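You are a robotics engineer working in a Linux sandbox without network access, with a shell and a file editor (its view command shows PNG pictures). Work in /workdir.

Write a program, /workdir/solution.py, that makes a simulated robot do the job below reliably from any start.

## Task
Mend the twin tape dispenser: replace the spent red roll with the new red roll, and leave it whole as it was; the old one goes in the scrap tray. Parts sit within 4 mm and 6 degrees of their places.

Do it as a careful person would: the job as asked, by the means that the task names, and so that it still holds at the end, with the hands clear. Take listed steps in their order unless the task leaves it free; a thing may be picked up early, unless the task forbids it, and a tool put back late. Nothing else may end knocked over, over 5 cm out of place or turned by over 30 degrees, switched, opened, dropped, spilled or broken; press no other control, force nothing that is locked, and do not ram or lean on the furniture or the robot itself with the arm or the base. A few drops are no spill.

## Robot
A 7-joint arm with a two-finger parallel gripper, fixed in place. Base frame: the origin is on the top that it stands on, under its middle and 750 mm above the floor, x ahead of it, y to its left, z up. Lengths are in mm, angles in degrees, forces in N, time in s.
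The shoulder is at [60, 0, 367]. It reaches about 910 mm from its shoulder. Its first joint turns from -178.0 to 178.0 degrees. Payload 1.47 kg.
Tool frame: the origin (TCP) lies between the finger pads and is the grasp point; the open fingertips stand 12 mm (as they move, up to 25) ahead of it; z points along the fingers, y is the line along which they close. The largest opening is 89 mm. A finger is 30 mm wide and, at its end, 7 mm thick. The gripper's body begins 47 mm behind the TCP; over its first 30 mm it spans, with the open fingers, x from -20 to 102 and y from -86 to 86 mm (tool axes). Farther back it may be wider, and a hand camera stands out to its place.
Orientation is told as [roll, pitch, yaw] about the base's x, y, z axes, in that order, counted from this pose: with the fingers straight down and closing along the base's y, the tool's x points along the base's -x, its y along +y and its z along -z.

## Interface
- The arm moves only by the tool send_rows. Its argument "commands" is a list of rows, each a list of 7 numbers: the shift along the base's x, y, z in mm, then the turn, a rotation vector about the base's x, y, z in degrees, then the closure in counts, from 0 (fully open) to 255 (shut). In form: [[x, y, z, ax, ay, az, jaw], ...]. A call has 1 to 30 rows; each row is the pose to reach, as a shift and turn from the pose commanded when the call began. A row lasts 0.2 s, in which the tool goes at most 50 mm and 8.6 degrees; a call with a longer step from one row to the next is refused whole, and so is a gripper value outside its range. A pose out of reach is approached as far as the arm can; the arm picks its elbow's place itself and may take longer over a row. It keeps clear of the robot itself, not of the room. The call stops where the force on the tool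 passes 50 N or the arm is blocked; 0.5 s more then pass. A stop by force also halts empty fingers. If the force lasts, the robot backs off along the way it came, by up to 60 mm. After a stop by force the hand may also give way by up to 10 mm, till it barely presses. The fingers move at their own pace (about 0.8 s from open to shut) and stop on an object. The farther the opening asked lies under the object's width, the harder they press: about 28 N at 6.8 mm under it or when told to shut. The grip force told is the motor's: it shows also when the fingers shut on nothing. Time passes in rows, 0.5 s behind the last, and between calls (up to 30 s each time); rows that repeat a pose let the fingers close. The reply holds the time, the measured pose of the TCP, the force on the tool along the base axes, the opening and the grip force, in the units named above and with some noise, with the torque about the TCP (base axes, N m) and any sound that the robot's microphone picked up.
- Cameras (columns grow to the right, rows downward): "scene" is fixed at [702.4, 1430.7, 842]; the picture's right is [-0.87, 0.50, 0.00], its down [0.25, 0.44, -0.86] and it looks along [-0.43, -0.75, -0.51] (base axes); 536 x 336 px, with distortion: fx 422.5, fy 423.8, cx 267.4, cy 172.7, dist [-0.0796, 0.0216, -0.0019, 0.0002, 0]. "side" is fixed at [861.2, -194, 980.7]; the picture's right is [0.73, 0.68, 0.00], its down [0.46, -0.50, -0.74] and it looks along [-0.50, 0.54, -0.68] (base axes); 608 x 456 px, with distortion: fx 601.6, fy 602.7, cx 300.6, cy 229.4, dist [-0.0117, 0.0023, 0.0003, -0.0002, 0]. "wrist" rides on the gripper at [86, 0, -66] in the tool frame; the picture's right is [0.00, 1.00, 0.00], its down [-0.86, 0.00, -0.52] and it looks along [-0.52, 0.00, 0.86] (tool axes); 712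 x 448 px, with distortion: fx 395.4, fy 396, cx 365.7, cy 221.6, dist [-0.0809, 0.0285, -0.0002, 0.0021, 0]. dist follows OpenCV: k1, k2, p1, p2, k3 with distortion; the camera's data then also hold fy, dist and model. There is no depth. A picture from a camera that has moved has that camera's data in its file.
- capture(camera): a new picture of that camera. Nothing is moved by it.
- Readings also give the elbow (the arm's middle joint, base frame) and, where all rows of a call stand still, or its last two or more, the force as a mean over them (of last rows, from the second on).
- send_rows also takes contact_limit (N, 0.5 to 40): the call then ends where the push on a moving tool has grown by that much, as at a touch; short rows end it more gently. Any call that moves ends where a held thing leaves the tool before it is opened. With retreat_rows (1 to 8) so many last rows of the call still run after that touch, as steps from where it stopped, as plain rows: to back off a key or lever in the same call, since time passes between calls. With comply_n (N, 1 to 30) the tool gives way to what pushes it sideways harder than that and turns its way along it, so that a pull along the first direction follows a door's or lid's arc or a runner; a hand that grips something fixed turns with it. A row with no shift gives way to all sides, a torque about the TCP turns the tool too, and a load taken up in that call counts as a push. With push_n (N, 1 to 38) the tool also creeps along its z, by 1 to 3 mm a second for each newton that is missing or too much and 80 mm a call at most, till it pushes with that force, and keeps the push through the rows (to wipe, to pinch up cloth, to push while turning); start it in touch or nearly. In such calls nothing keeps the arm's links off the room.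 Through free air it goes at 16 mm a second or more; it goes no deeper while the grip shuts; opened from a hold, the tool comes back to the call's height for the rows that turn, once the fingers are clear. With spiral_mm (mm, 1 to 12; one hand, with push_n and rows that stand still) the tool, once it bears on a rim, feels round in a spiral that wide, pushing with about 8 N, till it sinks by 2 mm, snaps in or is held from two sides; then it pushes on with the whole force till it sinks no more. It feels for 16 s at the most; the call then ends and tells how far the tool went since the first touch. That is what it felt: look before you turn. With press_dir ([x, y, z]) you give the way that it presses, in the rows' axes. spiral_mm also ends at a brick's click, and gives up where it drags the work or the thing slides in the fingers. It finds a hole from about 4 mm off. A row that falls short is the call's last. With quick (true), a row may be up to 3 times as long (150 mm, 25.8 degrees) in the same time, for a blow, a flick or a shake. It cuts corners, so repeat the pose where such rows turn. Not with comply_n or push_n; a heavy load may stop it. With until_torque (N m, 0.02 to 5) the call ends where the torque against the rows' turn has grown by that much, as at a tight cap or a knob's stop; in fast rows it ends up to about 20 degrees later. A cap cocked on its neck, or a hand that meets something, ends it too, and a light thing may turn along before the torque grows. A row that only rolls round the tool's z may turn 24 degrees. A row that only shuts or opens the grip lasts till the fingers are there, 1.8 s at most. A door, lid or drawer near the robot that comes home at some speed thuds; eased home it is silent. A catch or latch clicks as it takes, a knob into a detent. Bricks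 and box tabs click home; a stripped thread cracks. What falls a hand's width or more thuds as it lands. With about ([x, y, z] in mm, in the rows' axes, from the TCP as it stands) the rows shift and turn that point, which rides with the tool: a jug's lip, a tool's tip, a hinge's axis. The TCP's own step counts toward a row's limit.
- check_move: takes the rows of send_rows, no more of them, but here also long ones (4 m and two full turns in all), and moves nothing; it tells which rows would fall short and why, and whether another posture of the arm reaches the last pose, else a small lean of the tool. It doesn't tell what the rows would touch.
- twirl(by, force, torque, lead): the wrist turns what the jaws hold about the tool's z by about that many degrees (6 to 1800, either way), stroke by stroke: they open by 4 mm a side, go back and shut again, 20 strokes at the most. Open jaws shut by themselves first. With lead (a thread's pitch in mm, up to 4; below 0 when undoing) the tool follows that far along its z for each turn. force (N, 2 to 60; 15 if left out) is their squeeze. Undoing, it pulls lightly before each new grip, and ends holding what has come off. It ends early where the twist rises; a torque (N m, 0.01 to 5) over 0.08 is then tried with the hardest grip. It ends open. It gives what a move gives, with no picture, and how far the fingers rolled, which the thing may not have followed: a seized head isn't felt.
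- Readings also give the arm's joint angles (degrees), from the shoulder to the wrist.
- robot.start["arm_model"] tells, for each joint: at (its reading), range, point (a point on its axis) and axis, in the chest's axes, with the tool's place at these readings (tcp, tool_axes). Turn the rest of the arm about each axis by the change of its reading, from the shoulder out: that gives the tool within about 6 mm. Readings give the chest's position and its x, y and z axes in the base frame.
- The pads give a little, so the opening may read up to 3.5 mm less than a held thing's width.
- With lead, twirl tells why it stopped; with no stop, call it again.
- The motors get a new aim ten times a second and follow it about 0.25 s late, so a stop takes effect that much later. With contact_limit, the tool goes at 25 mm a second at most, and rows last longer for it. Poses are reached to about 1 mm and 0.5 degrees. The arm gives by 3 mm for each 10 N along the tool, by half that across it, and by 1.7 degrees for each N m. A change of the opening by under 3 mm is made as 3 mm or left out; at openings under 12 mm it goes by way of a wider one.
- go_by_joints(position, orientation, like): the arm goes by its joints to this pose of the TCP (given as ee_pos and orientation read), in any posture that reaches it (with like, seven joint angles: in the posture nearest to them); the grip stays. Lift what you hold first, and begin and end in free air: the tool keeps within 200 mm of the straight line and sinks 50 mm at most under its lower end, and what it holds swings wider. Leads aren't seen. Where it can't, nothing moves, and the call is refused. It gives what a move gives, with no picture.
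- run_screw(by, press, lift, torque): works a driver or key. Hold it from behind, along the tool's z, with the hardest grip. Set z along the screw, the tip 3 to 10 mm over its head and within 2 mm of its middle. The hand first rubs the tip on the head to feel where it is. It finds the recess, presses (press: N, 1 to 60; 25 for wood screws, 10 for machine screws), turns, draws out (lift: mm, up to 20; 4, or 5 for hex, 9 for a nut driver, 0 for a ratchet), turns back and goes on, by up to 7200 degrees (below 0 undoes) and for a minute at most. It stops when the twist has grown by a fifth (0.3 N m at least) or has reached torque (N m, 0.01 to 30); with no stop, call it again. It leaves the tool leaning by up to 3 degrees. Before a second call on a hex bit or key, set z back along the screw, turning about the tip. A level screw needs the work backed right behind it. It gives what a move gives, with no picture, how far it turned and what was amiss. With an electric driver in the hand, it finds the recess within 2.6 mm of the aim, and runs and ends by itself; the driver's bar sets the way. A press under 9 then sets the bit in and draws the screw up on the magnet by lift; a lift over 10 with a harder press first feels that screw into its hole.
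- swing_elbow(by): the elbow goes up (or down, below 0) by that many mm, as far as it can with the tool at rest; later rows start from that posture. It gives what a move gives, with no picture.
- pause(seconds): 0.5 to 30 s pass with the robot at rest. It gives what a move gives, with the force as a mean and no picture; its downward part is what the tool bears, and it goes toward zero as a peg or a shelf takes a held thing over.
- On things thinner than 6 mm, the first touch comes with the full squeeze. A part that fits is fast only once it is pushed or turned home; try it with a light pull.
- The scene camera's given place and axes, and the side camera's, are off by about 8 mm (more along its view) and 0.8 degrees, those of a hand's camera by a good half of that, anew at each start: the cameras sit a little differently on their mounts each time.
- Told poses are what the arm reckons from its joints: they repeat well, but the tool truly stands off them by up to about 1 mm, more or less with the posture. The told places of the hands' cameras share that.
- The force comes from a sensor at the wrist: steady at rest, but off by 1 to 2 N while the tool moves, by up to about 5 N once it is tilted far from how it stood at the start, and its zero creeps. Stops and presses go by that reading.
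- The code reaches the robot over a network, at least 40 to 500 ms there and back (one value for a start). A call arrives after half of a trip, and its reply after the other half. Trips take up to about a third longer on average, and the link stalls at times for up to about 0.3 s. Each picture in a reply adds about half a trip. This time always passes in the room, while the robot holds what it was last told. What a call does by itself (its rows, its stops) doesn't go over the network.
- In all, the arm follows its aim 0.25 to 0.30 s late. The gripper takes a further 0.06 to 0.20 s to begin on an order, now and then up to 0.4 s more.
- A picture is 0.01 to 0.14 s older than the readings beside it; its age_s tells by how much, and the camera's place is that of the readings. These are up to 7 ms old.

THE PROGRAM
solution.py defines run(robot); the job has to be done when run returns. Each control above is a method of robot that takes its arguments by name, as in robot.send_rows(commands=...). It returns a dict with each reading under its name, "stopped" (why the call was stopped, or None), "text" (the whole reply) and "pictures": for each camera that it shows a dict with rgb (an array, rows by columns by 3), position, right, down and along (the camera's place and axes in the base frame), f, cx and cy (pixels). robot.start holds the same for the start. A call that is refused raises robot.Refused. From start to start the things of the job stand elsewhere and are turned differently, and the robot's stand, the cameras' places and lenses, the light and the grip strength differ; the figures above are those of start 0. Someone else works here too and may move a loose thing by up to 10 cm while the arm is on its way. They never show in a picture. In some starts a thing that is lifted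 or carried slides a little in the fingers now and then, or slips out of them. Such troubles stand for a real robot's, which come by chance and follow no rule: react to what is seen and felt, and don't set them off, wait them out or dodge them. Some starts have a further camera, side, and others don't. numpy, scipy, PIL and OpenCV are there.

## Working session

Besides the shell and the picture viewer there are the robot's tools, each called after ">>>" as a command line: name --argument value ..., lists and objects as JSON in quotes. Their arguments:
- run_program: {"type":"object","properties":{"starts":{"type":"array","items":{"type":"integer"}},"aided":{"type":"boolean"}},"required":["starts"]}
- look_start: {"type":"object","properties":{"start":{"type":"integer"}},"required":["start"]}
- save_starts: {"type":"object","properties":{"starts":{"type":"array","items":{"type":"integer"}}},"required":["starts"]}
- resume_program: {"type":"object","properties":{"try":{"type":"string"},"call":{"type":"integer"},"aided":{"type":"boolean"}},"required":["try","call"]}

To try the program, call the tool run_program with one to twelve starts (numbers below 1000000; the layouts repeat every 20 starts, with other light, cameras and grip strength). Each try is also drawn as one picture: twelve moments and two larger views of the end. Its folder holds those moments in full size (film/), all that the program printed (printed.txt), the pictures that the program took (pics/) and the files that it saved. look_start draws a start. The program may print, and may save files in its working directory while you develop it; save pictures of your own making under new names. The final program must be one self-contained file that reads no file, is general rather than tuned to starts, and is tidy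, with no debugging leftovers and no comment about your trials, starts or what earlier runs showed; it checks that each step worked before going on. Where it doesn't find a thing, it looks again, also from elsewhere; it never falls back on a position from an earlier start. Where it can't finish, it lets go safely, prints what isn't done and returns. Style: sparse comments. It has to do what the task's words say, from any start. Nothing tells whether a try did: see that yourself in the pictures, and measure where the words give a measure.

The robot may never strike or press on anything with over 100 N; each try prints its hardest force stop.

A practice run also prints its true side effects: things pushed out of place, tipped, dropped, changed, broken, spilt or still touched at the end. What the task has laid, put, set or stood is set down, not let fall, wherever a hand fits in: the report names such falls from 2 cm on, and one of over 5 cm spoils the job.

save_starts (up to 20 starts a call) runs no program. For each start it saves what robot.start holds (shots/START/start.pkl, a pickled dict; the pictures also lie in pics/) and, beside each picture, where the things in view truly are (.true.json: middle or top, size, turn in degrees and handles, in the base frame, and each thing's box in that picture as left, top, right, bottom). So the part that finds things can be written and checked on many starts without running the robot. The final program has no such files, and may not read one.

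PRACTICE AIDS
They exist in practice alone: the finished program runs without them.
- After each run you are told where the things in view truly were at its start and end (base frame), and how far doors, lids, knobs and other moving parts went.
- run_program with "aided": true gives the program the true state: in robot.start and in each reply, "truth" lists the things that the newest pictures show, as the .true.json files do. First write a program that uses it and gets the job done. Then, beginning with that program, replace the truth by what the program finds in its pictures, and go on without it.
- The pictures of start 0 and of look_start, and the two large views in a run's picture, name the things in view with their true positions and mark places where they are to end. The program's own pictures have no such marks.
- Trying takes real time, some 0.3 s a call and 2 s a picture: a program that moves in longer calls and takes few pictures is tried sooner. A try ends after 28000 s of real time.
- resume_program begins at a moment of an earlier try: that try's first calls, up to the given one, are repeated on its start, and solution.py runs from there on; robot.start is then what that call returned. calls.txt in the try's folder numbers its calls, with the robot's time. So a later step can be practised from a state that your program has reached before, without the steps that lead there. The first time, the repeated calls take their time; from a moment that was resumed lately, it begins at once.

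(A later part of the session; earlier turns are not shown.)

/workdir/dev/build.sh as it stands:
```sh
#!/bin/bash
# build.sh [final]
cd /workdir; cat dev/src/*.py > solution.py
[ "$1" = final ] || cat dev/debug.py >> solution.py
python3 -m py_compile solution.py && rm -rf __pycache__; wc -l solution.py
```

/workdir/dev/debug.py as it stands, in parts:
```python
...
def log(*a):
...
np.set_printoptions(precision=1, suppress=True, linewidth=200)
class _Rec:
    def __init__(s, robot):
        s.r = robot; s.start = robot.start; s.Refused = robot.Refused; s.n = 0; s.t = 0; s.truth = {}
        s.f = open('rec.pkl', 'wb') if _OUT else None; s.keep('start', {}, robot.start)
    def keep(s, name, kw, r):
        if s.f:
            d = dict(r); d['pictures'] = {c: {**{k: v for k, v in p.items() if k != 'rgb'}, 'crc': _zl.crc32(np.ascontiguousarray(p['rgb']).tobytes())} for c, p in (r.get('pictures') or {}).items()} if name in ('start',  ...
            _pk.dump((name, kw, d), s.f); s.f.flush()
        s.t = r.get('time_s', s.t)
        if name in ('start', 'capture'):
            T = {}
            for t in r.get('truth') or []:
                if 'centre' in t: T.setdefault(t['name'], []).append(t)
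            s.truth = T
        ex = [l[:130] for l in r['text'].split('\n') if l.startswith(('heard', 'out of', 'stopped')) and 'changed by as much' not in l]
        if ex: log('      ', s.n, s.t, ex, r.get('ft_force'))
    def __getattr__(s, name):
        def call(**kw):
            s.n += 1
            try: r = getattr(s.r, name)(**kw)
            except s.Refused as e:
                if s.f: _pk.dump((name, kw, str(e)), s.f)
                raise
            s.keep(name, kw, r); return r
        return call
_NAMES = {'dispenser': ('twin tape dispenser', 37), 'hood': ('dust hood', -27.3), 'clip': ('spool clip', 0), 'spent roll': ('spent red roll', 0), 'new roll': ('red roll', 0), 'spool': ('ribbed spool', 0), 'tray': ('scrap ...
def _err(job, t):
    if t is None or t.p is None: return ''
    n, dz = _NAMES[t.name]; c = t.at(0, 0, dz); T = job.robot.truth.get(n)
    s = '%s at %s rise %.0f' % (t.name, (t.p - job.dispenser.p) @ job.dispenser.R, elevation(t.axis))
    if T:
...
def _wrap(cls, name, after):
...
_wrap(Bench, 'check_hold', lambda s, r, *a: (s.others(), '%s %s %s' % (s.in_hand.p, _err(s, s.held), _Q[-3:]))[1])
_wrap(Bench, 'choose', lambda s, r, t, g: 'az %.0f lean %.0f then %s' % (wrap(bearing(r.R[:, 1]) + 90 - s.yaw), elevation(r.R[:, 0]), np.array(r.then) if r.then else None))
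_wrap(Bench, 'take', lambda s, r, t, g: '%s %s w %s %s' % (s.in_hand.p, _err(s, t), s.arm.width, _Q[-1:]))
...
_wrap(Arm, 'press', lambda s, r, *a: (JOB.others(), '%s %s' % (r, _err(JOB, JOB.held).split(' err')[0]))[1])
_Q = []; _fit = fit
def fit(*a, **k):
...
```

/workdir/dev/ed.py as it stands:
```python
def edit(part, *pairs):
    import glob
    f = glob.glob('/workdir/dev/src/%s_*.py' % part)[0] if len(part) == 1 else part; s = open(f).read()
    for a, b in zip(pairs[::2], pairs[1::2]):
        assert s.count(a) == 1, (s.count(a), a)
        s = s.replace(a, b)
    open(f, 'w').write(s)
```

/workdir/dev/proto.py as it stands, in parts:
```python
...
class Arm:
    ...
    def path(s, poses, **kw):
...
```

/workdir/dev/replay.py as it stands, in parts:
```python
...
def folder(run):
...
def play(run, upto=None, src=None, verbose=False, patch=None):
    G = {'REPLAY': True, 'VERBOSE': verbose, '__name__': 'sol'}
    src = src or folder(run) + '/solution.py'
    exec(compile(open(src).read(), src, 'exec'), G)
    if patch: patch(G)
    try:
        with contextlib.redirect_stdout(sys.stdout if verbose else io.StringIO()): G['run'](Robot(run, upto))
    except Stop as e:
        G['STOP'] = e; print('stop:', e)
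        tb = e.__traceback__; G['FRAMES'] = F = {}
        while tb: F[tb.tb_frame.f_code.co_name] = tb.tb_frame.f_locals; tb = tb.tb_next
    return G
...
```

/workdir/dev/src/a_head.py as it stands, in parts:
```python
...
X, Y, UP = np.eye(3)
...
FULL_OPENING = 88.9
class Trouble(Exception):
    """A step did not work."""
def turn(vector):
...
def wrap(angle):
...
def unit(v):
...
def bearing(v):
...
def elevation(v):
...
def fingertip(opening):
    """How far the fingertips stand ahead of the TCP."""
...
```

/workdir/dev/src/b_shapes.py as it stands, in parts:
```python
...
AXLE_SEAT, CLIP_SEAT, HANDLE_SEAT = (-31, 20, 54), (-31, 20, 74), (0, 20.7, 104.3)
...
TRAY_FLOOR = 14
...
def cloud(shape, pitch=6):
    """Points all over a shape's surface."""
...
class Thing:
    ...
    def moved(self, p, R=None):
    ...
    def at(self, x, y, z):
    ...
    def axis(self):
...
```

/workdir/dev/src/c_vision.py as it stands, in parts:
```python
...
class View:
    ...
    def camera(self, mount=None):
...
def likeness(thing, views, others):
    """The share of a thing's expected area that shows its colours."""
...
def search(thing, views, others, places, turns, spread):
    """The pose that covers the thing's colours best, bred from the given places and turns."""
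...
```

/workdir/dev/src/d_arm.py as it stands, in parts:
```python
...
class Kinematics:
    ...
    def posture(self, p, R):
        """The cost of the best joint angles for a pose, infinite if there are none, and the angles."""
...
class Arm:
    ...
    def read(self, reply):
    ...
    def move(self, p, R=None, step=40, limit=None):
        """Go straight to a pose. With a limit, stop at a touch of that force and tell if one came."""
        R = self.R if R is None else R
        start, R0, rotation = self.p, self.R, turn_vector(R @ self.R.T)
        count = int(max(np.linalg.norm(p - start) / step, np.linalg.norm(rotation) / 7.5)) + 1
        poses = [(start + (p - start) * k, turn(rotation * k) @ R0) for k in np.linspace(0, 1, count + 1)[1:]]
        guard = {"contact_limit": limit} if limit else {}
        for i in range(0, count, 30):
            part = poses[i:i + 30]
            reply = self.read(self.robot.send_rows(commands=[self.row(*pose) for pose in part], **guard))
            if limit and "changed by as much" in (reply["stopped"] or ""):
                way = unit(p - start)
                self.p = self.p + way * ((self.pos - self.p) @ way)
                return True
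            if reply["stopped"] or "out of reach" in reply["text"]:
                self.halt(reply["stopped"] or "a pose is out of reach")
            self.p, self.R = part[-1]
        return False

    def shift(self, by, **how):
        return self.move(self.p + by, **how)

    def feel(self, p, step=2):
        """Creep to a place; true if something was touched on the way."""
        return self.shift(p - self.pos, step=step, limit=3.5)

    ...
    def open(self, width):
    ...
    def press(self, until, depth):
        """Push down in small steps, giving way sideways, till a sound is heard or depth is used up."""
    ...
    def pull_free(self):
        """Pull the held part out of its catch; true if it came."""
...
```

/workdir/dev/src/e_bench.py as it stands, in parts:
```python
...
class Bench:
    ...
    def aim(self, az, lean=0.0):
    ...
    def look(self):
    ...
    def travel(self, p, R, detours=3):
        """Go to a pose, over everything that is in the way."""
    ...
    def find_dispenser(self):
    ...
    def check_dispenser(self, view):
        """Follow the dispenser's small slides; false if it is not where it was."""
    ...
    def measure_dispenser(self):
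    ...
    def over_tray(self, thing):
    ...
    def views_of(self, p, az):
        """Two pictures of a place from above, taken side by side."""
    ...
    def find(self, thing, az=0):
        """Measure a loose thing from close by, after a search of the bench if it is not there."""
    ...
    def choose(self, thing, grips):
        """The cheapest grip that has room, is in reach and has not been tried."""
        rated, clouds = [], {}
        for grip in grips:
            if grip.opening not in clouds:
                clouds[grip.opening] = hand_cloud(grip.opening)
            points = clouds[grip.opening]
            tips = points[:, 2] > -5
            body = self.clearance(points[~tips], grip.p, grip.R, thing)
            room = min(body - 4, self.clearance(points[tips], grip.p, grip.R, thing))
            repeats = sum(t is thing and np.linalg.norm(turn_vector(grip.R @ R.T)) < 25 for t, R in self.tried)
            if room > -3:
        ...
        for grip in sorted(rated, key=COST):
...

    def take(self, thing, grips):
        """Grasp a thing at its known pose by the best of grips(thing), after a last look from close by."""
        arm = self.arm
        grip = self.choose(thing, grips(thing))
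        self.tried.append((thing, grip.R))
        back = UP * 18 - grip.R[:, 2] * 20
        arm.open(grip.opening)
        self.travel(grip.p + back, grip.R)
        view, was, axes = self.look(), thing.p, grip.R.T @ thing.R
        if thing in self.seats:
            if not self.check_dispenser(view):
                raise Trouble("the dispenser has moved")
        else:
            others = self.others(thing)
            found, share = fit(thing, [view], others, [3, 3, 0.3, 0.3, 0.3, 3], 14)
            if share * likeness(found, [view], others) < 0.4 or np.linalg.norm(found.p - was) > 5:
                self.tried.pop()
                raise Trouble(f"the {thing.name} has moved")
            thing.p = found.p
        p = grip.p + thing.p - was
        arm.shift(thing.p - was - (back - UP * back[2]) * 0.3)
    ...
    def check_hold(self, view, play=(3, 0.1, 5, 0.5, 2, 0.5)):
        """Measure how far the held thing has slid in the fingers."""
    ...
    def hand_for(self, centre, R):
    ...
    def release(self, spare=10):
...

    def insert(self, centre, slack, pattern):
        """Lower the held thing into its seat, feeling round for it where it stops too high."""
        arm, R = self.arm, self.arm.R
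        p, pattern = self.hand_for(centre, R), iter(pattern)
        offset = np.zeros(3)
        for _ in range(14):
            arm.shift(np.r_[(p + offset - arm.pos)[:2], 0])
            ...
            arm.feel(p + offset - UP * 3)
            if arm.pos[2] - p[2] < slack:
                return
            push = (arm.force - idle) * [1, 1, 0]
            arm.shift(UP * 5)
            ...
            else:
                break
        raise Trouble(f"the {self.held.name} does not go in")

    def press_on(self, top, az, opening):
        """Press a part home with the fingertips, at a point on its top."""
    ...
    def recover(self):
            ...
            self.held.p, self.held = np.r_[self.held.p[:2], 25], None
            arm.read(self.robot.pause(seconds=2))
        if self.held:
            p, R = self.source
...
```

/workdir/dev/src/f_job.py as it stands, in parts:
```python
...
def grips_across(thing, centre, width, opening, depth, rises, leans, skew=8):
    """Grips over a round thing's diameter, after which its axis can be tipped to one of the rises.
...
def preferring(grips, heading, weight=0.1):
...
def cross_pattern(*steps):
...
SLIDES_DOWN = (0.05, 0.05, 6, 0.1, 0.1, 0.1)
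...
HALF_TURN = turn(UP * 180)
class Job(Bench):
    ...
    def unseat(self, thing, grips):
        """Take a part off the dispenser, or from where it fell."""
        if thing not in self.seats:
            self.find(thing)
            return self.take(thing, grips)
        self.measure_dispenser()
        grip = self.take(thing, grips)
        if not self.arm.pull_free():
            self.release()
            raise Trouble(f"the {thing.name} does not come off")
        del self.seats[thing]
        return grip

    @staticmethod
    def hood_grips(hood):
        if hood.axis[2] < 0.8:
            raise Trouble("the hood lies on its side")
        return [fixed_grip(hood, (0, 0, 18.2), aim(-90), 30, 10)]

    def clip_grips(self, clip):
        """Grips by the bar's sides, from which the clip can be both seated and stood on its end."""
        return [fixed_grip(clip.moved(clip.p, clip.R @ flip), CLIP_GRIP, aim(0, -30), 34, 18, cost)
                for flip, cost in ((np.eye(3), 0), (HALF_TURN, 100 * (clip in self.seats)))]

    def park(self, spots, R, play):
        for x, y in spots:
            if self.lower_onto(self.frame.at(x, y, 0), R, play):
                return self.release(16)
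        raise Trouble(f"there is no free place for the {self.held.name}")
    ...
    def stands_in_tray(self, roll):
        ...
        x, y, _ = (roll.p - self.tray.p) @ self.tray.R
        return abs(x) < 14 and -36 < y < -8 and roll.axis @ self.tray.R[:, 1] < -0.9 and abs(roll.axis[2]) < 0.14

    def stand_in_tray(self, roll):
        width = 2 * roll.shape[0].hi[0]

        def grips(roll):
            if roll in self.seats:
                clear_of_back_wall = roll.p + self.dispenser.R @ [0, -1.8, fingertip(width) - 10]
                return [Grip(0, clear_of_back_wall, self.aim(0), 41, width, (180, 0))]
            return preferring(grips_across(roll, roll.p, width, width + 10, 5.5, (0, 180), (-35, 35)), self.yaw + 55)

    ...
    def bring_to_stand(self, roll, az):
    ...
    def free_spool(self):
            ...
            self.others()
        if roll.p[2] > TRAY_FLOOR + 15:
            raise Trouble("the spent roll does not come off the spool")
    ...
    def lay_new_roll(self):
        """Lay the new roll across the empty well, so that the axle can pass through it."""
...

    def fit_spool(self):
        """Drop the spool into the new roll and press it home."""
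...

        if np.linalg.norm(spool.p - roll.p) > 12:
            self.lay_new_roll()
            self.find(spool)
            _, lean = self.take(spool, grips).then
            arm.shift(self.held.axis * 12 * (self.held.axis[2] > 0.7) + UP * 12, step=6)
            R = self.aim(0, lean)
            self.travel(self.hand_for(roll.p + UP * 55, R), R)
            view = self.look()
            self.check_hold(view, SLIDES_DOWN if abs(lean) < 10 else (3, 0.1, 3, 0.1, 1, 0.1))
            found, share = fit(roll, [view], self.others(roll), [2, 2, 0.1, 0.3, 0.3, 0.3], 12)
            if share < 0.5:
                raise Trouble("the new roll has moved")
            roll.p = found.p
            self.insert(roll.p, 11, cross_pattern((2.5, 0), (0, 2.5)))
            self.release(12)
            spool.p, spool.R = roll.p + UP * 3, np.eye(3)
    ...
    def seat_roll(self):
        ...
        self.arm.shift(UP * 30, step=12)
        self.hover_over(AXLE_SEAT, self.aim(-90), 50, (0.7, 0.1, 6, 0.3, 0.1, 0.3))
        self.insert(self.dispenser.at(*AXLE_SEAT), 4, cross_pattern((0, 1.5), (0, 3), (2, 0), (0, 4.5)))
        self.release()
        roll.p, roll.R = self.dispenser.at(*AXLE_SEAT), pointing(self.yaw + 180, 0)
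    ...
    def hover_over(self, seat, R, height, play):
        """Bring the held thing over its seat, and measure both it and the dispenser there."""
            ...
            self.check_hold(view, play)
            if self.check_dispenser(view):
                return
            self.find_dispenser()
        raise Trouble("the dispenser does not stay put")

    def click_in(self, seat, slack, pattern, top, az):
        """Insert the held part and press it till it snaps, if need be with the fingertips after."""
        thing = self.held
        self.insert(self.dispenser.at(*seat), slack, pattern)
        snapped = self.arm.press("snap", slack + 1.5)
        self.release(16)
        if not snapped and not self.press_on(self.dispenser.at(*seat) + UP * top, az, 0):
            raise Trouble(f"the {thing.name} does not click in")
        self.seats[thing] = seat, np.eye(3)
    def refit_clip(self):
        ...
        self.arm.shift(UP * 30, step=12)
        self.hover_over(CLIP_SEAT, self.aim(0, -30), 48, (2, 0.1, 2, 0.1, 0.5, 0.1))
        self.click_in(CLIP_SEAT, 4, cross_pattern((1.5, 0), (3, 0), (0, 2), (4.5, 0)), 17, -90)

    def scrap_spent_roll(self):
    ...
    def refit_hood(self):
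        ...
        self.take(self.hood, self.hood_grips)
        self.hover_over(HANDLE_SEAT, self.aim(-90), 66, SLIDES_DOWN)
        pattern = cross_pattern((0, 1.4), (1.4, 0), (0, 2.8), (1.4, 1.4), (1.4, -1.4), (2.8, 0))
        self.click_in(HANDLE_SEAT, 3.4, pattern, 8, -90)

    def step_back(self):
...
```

```bash
cd /workdir && cp -r dev/src dev/keep/src_037 && cat > /tmp/e1.py <<'EOF'
import sys; sys.path.insert(0,'/workdir/dev')
from ed import edit
edit('e',
'''        """The cheapest grip that has room, is in reach and has not been tried."""''',
'''        """The cheapest grip that has room, is in reach and has not been tried, or None."""''',
'''                return grip
        raise Trouble(f"there is no room to take the {thing.name}")
''','''                return grip
        return None

    def drag_clear(self, thing):
        """Draw a thing away from what hems it in, with the fingertips on its top."""
        arm = self.arm
        way = unit(((self.tray.p if self.over_tray(thing) else self.frame.at(-130, -10, 0)) - thing.p) * [1, 1, 0])
        points = thing.p + cloud(thing.shape[:2]) @ thing.R.T
        p = points[points[:, 2] > points[:, 2].max() - 1].mean(axis=0) + UP * fingertip(0) + way * 4
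        R = min(aim(bearing(way)), aim(bearing(-way)), key=lambda R: arm.kinematics.posture(p, R)[0])
        arm.open(0)
        self.travel(p + UP * 25, R)
        if arm.feel(p - UP * 5):
            arm.shift(UP * -1)
            arm.shift(way * 22, step=2, limit=8)
        arm.shift(UP * 25, step=5)
''',
'''        grip = self.choose(thing, grips(thing))
''','''        grip = self.choose(thing, grips(thing))
        if not grip:
            if thing not in self.seats:
                self.drag_clear(thing)
            raise Trouble(f"there is no room to take the {thing.name}")
''',
'''            thing.p = found.p
        p = grip.p''','''            shift, sight = found.p - was, unit(was - view.camera()[0])
            thing.p = was + (shift - sight * (shift @ sight)) * [1, 1, 0]
        p = grip.p''',
'''    def insert(self, centre, slack, pattern):
        """Lower the held thing into its seat, feeling round for it where it stops too high."""
        arm, R = self.arm, self.arm.R
        p, pattern = self.hand_for(centre, R), iter(pattern)
        offset = np.zeros(3)
''','''    def feel_in(self, centre, slack, pattern):
        """Lower the held thing to its seat, feeling round where it stops too high; true if it got in."""
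        arm = self.arm
        p, pattern, offset = self.hand_for(centre, arm.R), iter(pattern), np.zeros(3)
''',
'''            if arm.pos[2] - p[2] < slack:
                return
''','''            if arm.pos[2] - p[2] < slack:
                return True
''',
'''                break
        raise Trouble(f"the {self.held.name} does not go in")
''','''                break
        return False

    def insert(self, hover, slack, pattern):
        """Insert the held thing. hover() brings it over its seat, measures anew and gives the seat."""
        if not any(self.feel_in(hover(), slack, pattern[:count]) for count in (2, 4, None)):
            raise Trouble(f"the {self.held.name} does not go in")
''',
'''            arm.read(self.robot.pause(seconds=2))
        if self.held:''','''            arm.open(30)
            arm.read(self.robot.pause(seconds=1.5))
        if self.held:''')
edit('f',
'''abs(roll.axis[2]) < 0.14''','''abs(roll.axis[2]) < 0.22''',
'''        width = 2 * roll.shape[0].hi[0]

        def grips(roll):
            if roll in self.seats:''','''        rim = roll.shape[0]
        width = 2 * rim.hi[0]

        def grips(roll):
            if roll in self.seats:''',
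'''            return preferring(grips_across(roll, roll.p, width, width + 10, 5.5, (0, 180), (-35, 35)), self.yaw + 55)''',
'''            centre = roll.at(*(rim.lo + rim.hi) / 2)
            return preferring(grips_across(roll, centre, width, width + 10, 5.5, (0, 180), (-35, 35)), self.yaw + 55)''',
'''        if roll.p[2] > TRAY_FLOOR + 15:''','''        if roll.p[2] > TRAY_FLOOR + 19:''',
'''    def fit_spool(self):''','''    def find_spool(self):
        """Measure how the spool leans in the spent roll, or else look for it."""
        roll, spool = self.spent, self.spool
        if np.linalg.norm(spool.p - roll.p) < 20:
            views = self.views_of(spool.p, 0)
            roll.p = fit(roll, views, self.others(roll), [3, 3, 0.02, 0.02, 0.02, 0.02], 8)[0].p
            standing, others = spool.moved(roll.p + UP * 13.5, np.eye(3)), self.others(spool)
            found, share = fit(standing, views, others, [0.8, 0.8, 1, 10, 10, 1])
            if share * likeness(found, views, others) > 0.62:
                spool.p, spool.R = found.p, found.R
                return
        self.find(spool)

    def fit_spool(self):''',
'''        if np.linalg.norm(spool.p - roll.p) > 12:
            self.lay_new_roll()
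            self.find(spool)
            _, lean = self.take(spool, grips).then
            arm.shift(self.held.axis * 12 * (self.held.axis[2] > 0.7) + UP * 12, step=6)
            R = self.aim(0, lean)
            self.travel(self.hand_for(roll.p + UP * 55, R), R)
            view = self.look()
            self.check_hold(view, SLIDES_DOWN if abs(lean) < 10 else (3, 0.1, 3, 0.1, 1, 0.1))
            found, share = fit(roll, [view], self.others(roll), [2, 2, 0.1, 0.3, 0.3, 0.3], 12)
            if share < 0.5:
                raise Trouble("the new roll has moved")
            roll.p = found.p
            self.insert(roll.p, 11, cross_pattern((2.5, 0), (0, 2.5)))
''','''        def hover():
            R = self.aim(0, lean)
            self.travel(self.hand_for(roll.p + UP * 55, R), R)
            view = self.look()
            self.check_hold(view, SLIDES_DOWN if abs(lean) < 10 else (3, 0.1, 3, 0.1, 1, 0.1))
            found, share = fit(roll, [view], self.others(roll), [2, 2, 0.1, 0.3, 0.3, 0.3], 12)
            if share < 0.5:
                raise Trouble("the new roll has moved")
            roll.p = found.p
            return roll.p

        if np.linalg.norm(spool.p - roll.p) > 12:
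            self.lay_new_roll()
            self.find_spool()
            if spool.axis[2] < 0.7 and not self.choose(spool, grips(spool)):
                self.bring_to_stand(spool, -90)
            _, lean = self.take(spool, grips).then
            arm.shift(spool.axis * 12 * (spool.axis[2] > 0.7) + UP * 12, step=6)
            self.insert(hover, 11, cross_pattern((2.5, 0), (0, 2.5)))
''',
'''        self.hover_over(AXLE_SEAT, self.aim(-90), 50, (0.7, 0.1, 6, 0.3, 0.1, 0.3))
        self.insert(self.dispenser.at(*AXLE_SEAT), 4, cross_pattern((0, 1.5), (0, 3), (2, 0), (0, 4.5)))
''','''        self.insert(lambda: self.hover_over(AXLE_SEAT, self.aim(-90), 50, (0.7, 0.1, 6, 0.3, 0.1, 0.3)),
                    4, cross_pattern((0, 1.5), (0, 3), (2, 0), (0, 4.5)))
''',
'''            if self.check_dispenser(view):
                return
            self.find_dispenser()
        raise Trouble("the dispenser does not stay put")

    def click_in(self, seat, slack, pattern, top, az):
        """Insert the held part and press it till it snaps, if need be with the fingertips after."""
        thing = self.held
        self.insert(self.dispenser.at(*seat), slack, pattern)
        snapped = self.arm.press("snap", slack + 1.5)
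        self.release(16)
        if not snapped and not self.press_on(self.dispenser.at(*seat) + UP * top, az, 0):
''','''            if self.check_dispenser(view):
                return self.dispenser.at(*seat)
            self.find_dispenser()
        raise Trouble("the dispenser does not stay put")

    def click_in(self, seat, top):
        """Press the held part till it snaps in, if need be with the fingertips on its top after."""
        thing = self.held
        snapped = self.arm.press("snap", 5.5)
        self.release(16)
        if not snapped and not self.press_on(self.dispenser.at(*seat) + UP * top, -90, 0):
''',
'''        self.hover_over(CLIP_SEAT, self.aim(0, -30), 48, (2, 0.1, 2, 0.1, 0.5, 0.1))
        self.click_in(CLIP_SEAT, 4, cross_pattern((1.5, 0), (3, 0), (0, 2), (4.5, 0)), 17, -90)
''','''        self.insert(lambda: self.hover_over(CLIP_SEAT, self.aim(0, -30), 48, (2, 0.1, 2, 0.1, 0.5, 0.1)),
                    4, cross_pattern((1.5, 0), (3, 0), (0, 2), (4.5, 0)))
        self.click_in(CLIP_SEAT, 17)
''',
'''        self.hover_over(HANDLE_SEAT, self.aim(-90), 66, SLIDES_DOWN)
        pattern = cross_pattern((0, 1.4), (1.4, 0), (0, 2.8), (1.4, 1.4), (1.4, -1.4), (2.8, 0))
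        self.click_in(HANDLE_SEAT, 3.4, pattern, 8, -90)
''','''        self.insert(lambda: self.hover_over(HANDLE_SEAT, self.aim(-90), 66, SLIDES_DOWN),
                    3.4, cross_pattern((1.2, 0), (0, 1.4), (1.2, 1.4), (1.2, -1.4), (2.4, 0), (0, 2.8)))
        self.click_in(HANDLE_SEAT, 8)
''',
'''        if thing not in self.seats:
            self.find(thing)
            return self.take(thing, grips)
        self.measure_dispenser()
        grip = self.take(thing, grips)
        if not self.arm.pull_free():
            self.release()
            raise Trouble(f"the {thing.name} does not come off")
        del self.seats[thing]
        return grip
''','''        if thing in self.seats:
            self.measure_dispenser()
        else:
            self.find(thing)
        self.take(thing, grips)
        if not self.arm.pull_free():
            self.release()
            raise Trouble(f"the {thing.name} does not come off")
        self.seats.pop(thing, None)
''')
edit('/workdir/dev/debug.py',
"""'az %.0f lean %.0f then %s' % (wrap(bearing(r.R[:, 1]) + 90 - s.yaw), elevation(r.R[:, 0]), np.array(r.then) if r.then else None))""",
"""'az %.0f lean %.0f then %s' % (wrap(bearing(r.R[:, 1]) + 90 - s.yaw), elevation(r.R[:, 0]), np.array(r.then) if r.then else None) if r else 'False')
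_wrap(Bench, 'drag_clear', lambda s, r, t: 'False')
_wrap(Job, 'find_spool', lambda s, r: 'spot True %s %s' % (_err(s, s.spool), _Q[-2:]))""",
"""            s.keep(name, kw, r); return r
""","""            s.keep(name, kw, r)
            if name == 'send_rows' and s.fault and JOB.held and s.takes == s.fault[0] and r['ee_pos'][2] - s.take_z > s.fault[1]:
                s.fault = None; log('!! INJECTED DROP', s.n, JOB.held.name, r['ee_pos'][2] - s.take_z)
                s.send_rows(commands=[[0] * 6 + [int(255 * (1 - (r['grip_width'] + 5) / FULL_OPENING))]])
                r = s.send_rows(commands=[[0] * 6 + [255]])
            return r
""",
"""s.n = 0; s.t = 0; s.truth = {}
""","""s.n = 0; s.t = 0; s.truth = {}; s.takes = 0
        import os, re; where = globals().get('REPLAY_DIR') or os.getcwd(); m = re.search(r'start(\\d+)', where); log('cwd', where)
        s.fault = FAULTS.get(int(m.group(1))) if m else None
""",
"""_Q = []; _fit""","""_wrap(Arm, 'shut_on', lambda s, r, w: r and (setattr(s.robot, 'takes', s.robot.takes + 1), setattr(s.robot, 'take_z', s.pos[2])) and '')
_Q = []; _fit""",
"""class _Rec:""","""FAULTS = {}  # start: (nth grip, height)
class _Rec:""")
edit('/workdir/dev/replay.py', """'__name__': 'sol'}""", """'__name__': 'sol', 'REPLAY_DIR': folder(run)}""")
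EOF
python3 /tmp/e1.py && sed -i 's/^FAULTS = .*/FAULTS = {156: (1, 40), 157: (2, 20), 158: (4, 20), 159: (5, 15), 160: (6, 15), 161: (7, 20), 162: (8, 20), 163: (9, 20)}/' dev/debug.py && dev/build.sh
```

```text
1507 solution.py
```

>>> run_program --starts '[157]' --aided true

```text
start 157: the program ran to its end; ended at 520 s after 300 calls; force stops 0; side effects: none; picture: runs/038_start157/film.png
truly, at the start (base frame, mm): ribbed spool middle [130.0, 441.0, 54.0], turned 62.0 degrees; ribbed spool middle [130.0, 379.0, 54.0], turned 66.0 degrees; green roll middle [130.0, 441.0, 54.0], turned 62.0 degrees; spool clip middle [130.0, 441.0, 74.0], turned 90.0 degrees; red roll middle [156.0, 299.0, 20.0], turned -88.0 degrees; spool clip middle [130.0, 379.0, 74.0], turned 90.0 degrees; dust hood middle [129.0, 410.0, 77.0], turned 90.0 degrees; spent red roll middle [130.0, 379.0, 54.0], turned 66.0 degrees; scrap tray top [140.0, 572.0, 14.0], turned 90.0 degrees; twin tape dispenser middle [150.0, 410.0, 37.0], turned 90.0 degrees; full tape roll middle [-117.0, 393.0, 6.0], turned 90.0 degrees; tape work board middle [130.0, 430.0, 5.0], turned 90.0 degrees; tape spool middle [-48.0, 224.0, 33.0], turned 118.0 degrees; nearly used-up tape roll middle [-48.0, 221.0, 33.0], turned 106.0 degrees; scrap tray middle [140.0, 572.0, 24.0], turned 90.0 degrees; tape dispenser middle [-34.0, 224.0, 22.0], turned 91.0 degrees
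truly, at the end (base frame, mm): ribbed spool middle [129.0, 441.0, 54.0], turned 179.0 degrees; ribbed spool middle [130.0, 379.0, 54.0], turned 0.0 degrees; green roll middle [129.0, 441.0, 54.0], turned 179.0 degrees; spool clip middle [129.0, 441.0, 74.0], turned 90.0 degrees; red roll middle [130.0, 379.0, 54.0], turned 0.0 degrees; spool clip middle [130.0, 379.0, 74.0], turned -90.0 degrees; dust hood middle [129.0, 410.0, 77.0], turned 90.0 degrees; spent red roll middle [102.0, 572.0, 24.0], turned 161.0 degrees; scrap tray top [140.0, 573.0, 14.0], turned 90.0 degrees; twin tape dispenser middle [150.0, 410.0, 37.0], turned 90.0 degrees; tape work board middle [130.0, 431.0, 5.0], turned 90.0 degrees; scrap tray middle [140.0, 573.0, 24.0], turned 90.0 degrees; tape spool middle [-48.0, 224.0, 33.0], turned 118.0 degrees; nearly used-up tape roll middle [-48.0, 221.0, 33.0], turned 106.0 degrees; tape dispenser middle [-34.0, 224.0, 22.0], turned 91.0 degrees; full tape roll middle [-117.0, 393.0, 6.0], turned 90.0 degrees
truly, parts that move: top pedestal drawer slides from 0 (shut) to 405 (open) mm: 0 at the start, 0 to 0 on the way, 0 at the end; cable hatch flap turns from 0 (shut) to 100 (open) degrees: 37 at the start, 37 to 37 on the way, 37 at the end
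park_clip: the part slipped out of the fingers
The new red roll is in, clip and hood are back on, and the spent roll is in the tray.
```

```bash
cd /workdir && head -1 runs/038_start157/out.txt; grep -A22 "^PARK_CLIP" runs/038_start157/out.txt | cut -c1-170; grep -A14 "^REFIT_CLIP" runs/038_start157/out.txt | cut -c1-170;  grep find_spool runs/038_start157/out.txt
```

```text
cwd /workdir/runs/038_start157
PARK_CLIP 47 70.4
   49 73.1 check_dispenser True .] rise 90 err [1.5 1.1 0. ] tilt 0 [1.0]
   50 73.1 choose az 0 lean -30 then None
   53 78.7 check_dispenser True .] rise 90 err [1.5 1.1 0. ] tilt 0 [0.8]
   56 85.2 take [-1.8 -0.  36. ] clip at [-31.  20.  74.] rise 90 err [1.4 0.9 0. ] tilt 0 w 18.1 [0.8]
       57 86.2 ['heard: pop'] [-0.5, 0.1, -0.2]
!! INJECTED DROP 58 clip 31.700000000000003
!! TROUBLE 60 91.0 the part slipped out of the fingers ['park_clip', 'shift', 'move', 'read', 'halt']
   67 100.3 spot True clip at [-30.9  19.6  74.8] rise 90 err [ 1.5  0.4 -0.2] tilt 0 [0.0, 0.2, 0.97, 0.96]
   68 100.3 choose az -180 lean -30 then None
   75 116.0 take [-6.6  0.  36.5] clip at [-31.3  19.1  74.8] rise 90 err [ 1.1 -0.1 -0.2] tilt 0 w 18.1 [0.99]
   81 130.2 check_hold [-5.7  0.  35.8] clip at [300.4 -62.5  60.6] rise -0 err [ 1.3 -0.2  0.6] tilt 90 [0.67, 0.5, 0.23]
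   83 137.1 feel True short [ 0.6  1.  13.1] f [-0.2  0.4  0.7]
FREE_SPOOL 85 139.8
   88 146.3 check_dispenser True rise 90 err [ 1.3  1.  -0. ] tilt 0 [1.0]
   89 146.3 choose az 0 lean 0 then [180   0]
   93 153.3 check_dispenser True .] rise 90 err [1.4 0.9 0. ] tilt 0 [0.84]
   96 159.9 take [ 0.1 -0.  13.6] spent roll at [-31.  20.  54.] rise 0 err [1.3 0.8 0. ] tilt 90 w 36.8 [0.84]
   101 169.1 check_hold [-0.7 -0.  14.4] spent roll at [163.1 -14.6  66.3] rise -1 err [ 0.6 -0.   0.3] tilt 90 [1.0, 0.84, 0.86]
   103 175.6 feel True short [-0.4  0.2 12.1] f [-0.5  0.4  0.3]
   110 186.4 spot True spent roll at [161.8 -13.1  32.3] rise 0 err [1.2 0.4 0.3] tilt 90 [0.84, 0.86, 0.98, 0.93]
   111 186.4 choose az -90 lean -38 then None
   117 197.6 take [-5.6  0.  19.7] spent roll at [162.3 -13.   32.3] rise 0 err [1.8 0.6 0.3] tilt 90 w 36.8 [0.77]
REFIT_CLIP 233 397.5
   237 405.6 spot True clip at [301.3 -62.   24.5] rise 0 err [ 1.4  1.1 -0.5] tilt 90 [0.99, 0.84, 0.99, 0.96]
   238 405.6 choose az 25 lean 60 then None
   245 421.9 take [-1.5  0.  36.1] clip at [301.3 -62.5  24.5] rise 0 err [ 1.4  0.6 -0.5] tilt 90 w 18.1 [1.0]
   252 433.4 check_hold [-1.1 -0.  35. ] clip at [-30.   20.1 122.6] rise 90 err [ 0.6  1.1 -1.4] tilt 0 [0.96, 1.0, 1.0]
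   252 433.4 check_dispenser True .] rise 90 err [0.7 1.2 0. ] tilt 0 [0.8]
   254 441.3 feel True short [0.1 0.1 3.7] f [-1.1  0.7  1.5]
       256 444.7 ['heard: snap'] [-1.8, -3.2, 7.9]
   257 445.7 press True clip at [-31.4  19.9  73.5] rise 90
SCRAP_SPENT_ROLL 259 448.8
   261 451.7 measure_tray tray at [163.2   8.6   0. ] rise 90 err [1.8 0.8 0. ] tilt 0 [0.98]
   265 456.9 spot True spent roll at [162.7  46.6  23.5] rise 90 err [ 1.1  0.8 -0.5] tilt 180 [0.8, 0.98, 0.91, 0.93]
REFIT_HOOD 265 456.9
   267 460.6 check_dispenser True .] rise 90 err [0.7 0.8 0. ] tilt 0 [1.0]
   271 466.4 spot True hood at [276.9  60.4  62.3] rise 90 err [1.2 1.1 0. ] tilt 0 [1.0, 0.82, 0.8, 0.86]
   158 264.5 find_spool spot True spool at [163.7  45.9  36.5] rise 68 err [1.9 0.5 0.5] tilt 155 [0.84, 0.92]
```

```bash
cd /workdir && cat > /tmp/e2.py <<'EOF'
import sys; sys.path.insert(0,'/workdir/dev')
from ed import edit
edit('e','''        if thing is self.hood and best.R[:, 0] @ thing.R[:, 0] < 0:
            best.R = best.R @ turn(UP * 180)
''','''        if thing in (self.hood, self.clip) and (best.R * thing.R)[:, :2].sum() < 0:
            best.R = best.R @ HALF_TURN
''')
edit('f','''HALF_TURN = turn(UP * 180)
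''','','(HALF_TURN, 100 * (clip in self.seats))','(HALF_TURN, 100)')
edit('a','''FULL_OPENING = 88.9
''','''HALF_TURN = np.diag([-1.0, -1.0, 1.0])
FULL_OPENING = 88.9
''')
EOF
python3 /tmp/e2.py && dev/build.sh
```

```text
1507 solution.py
```

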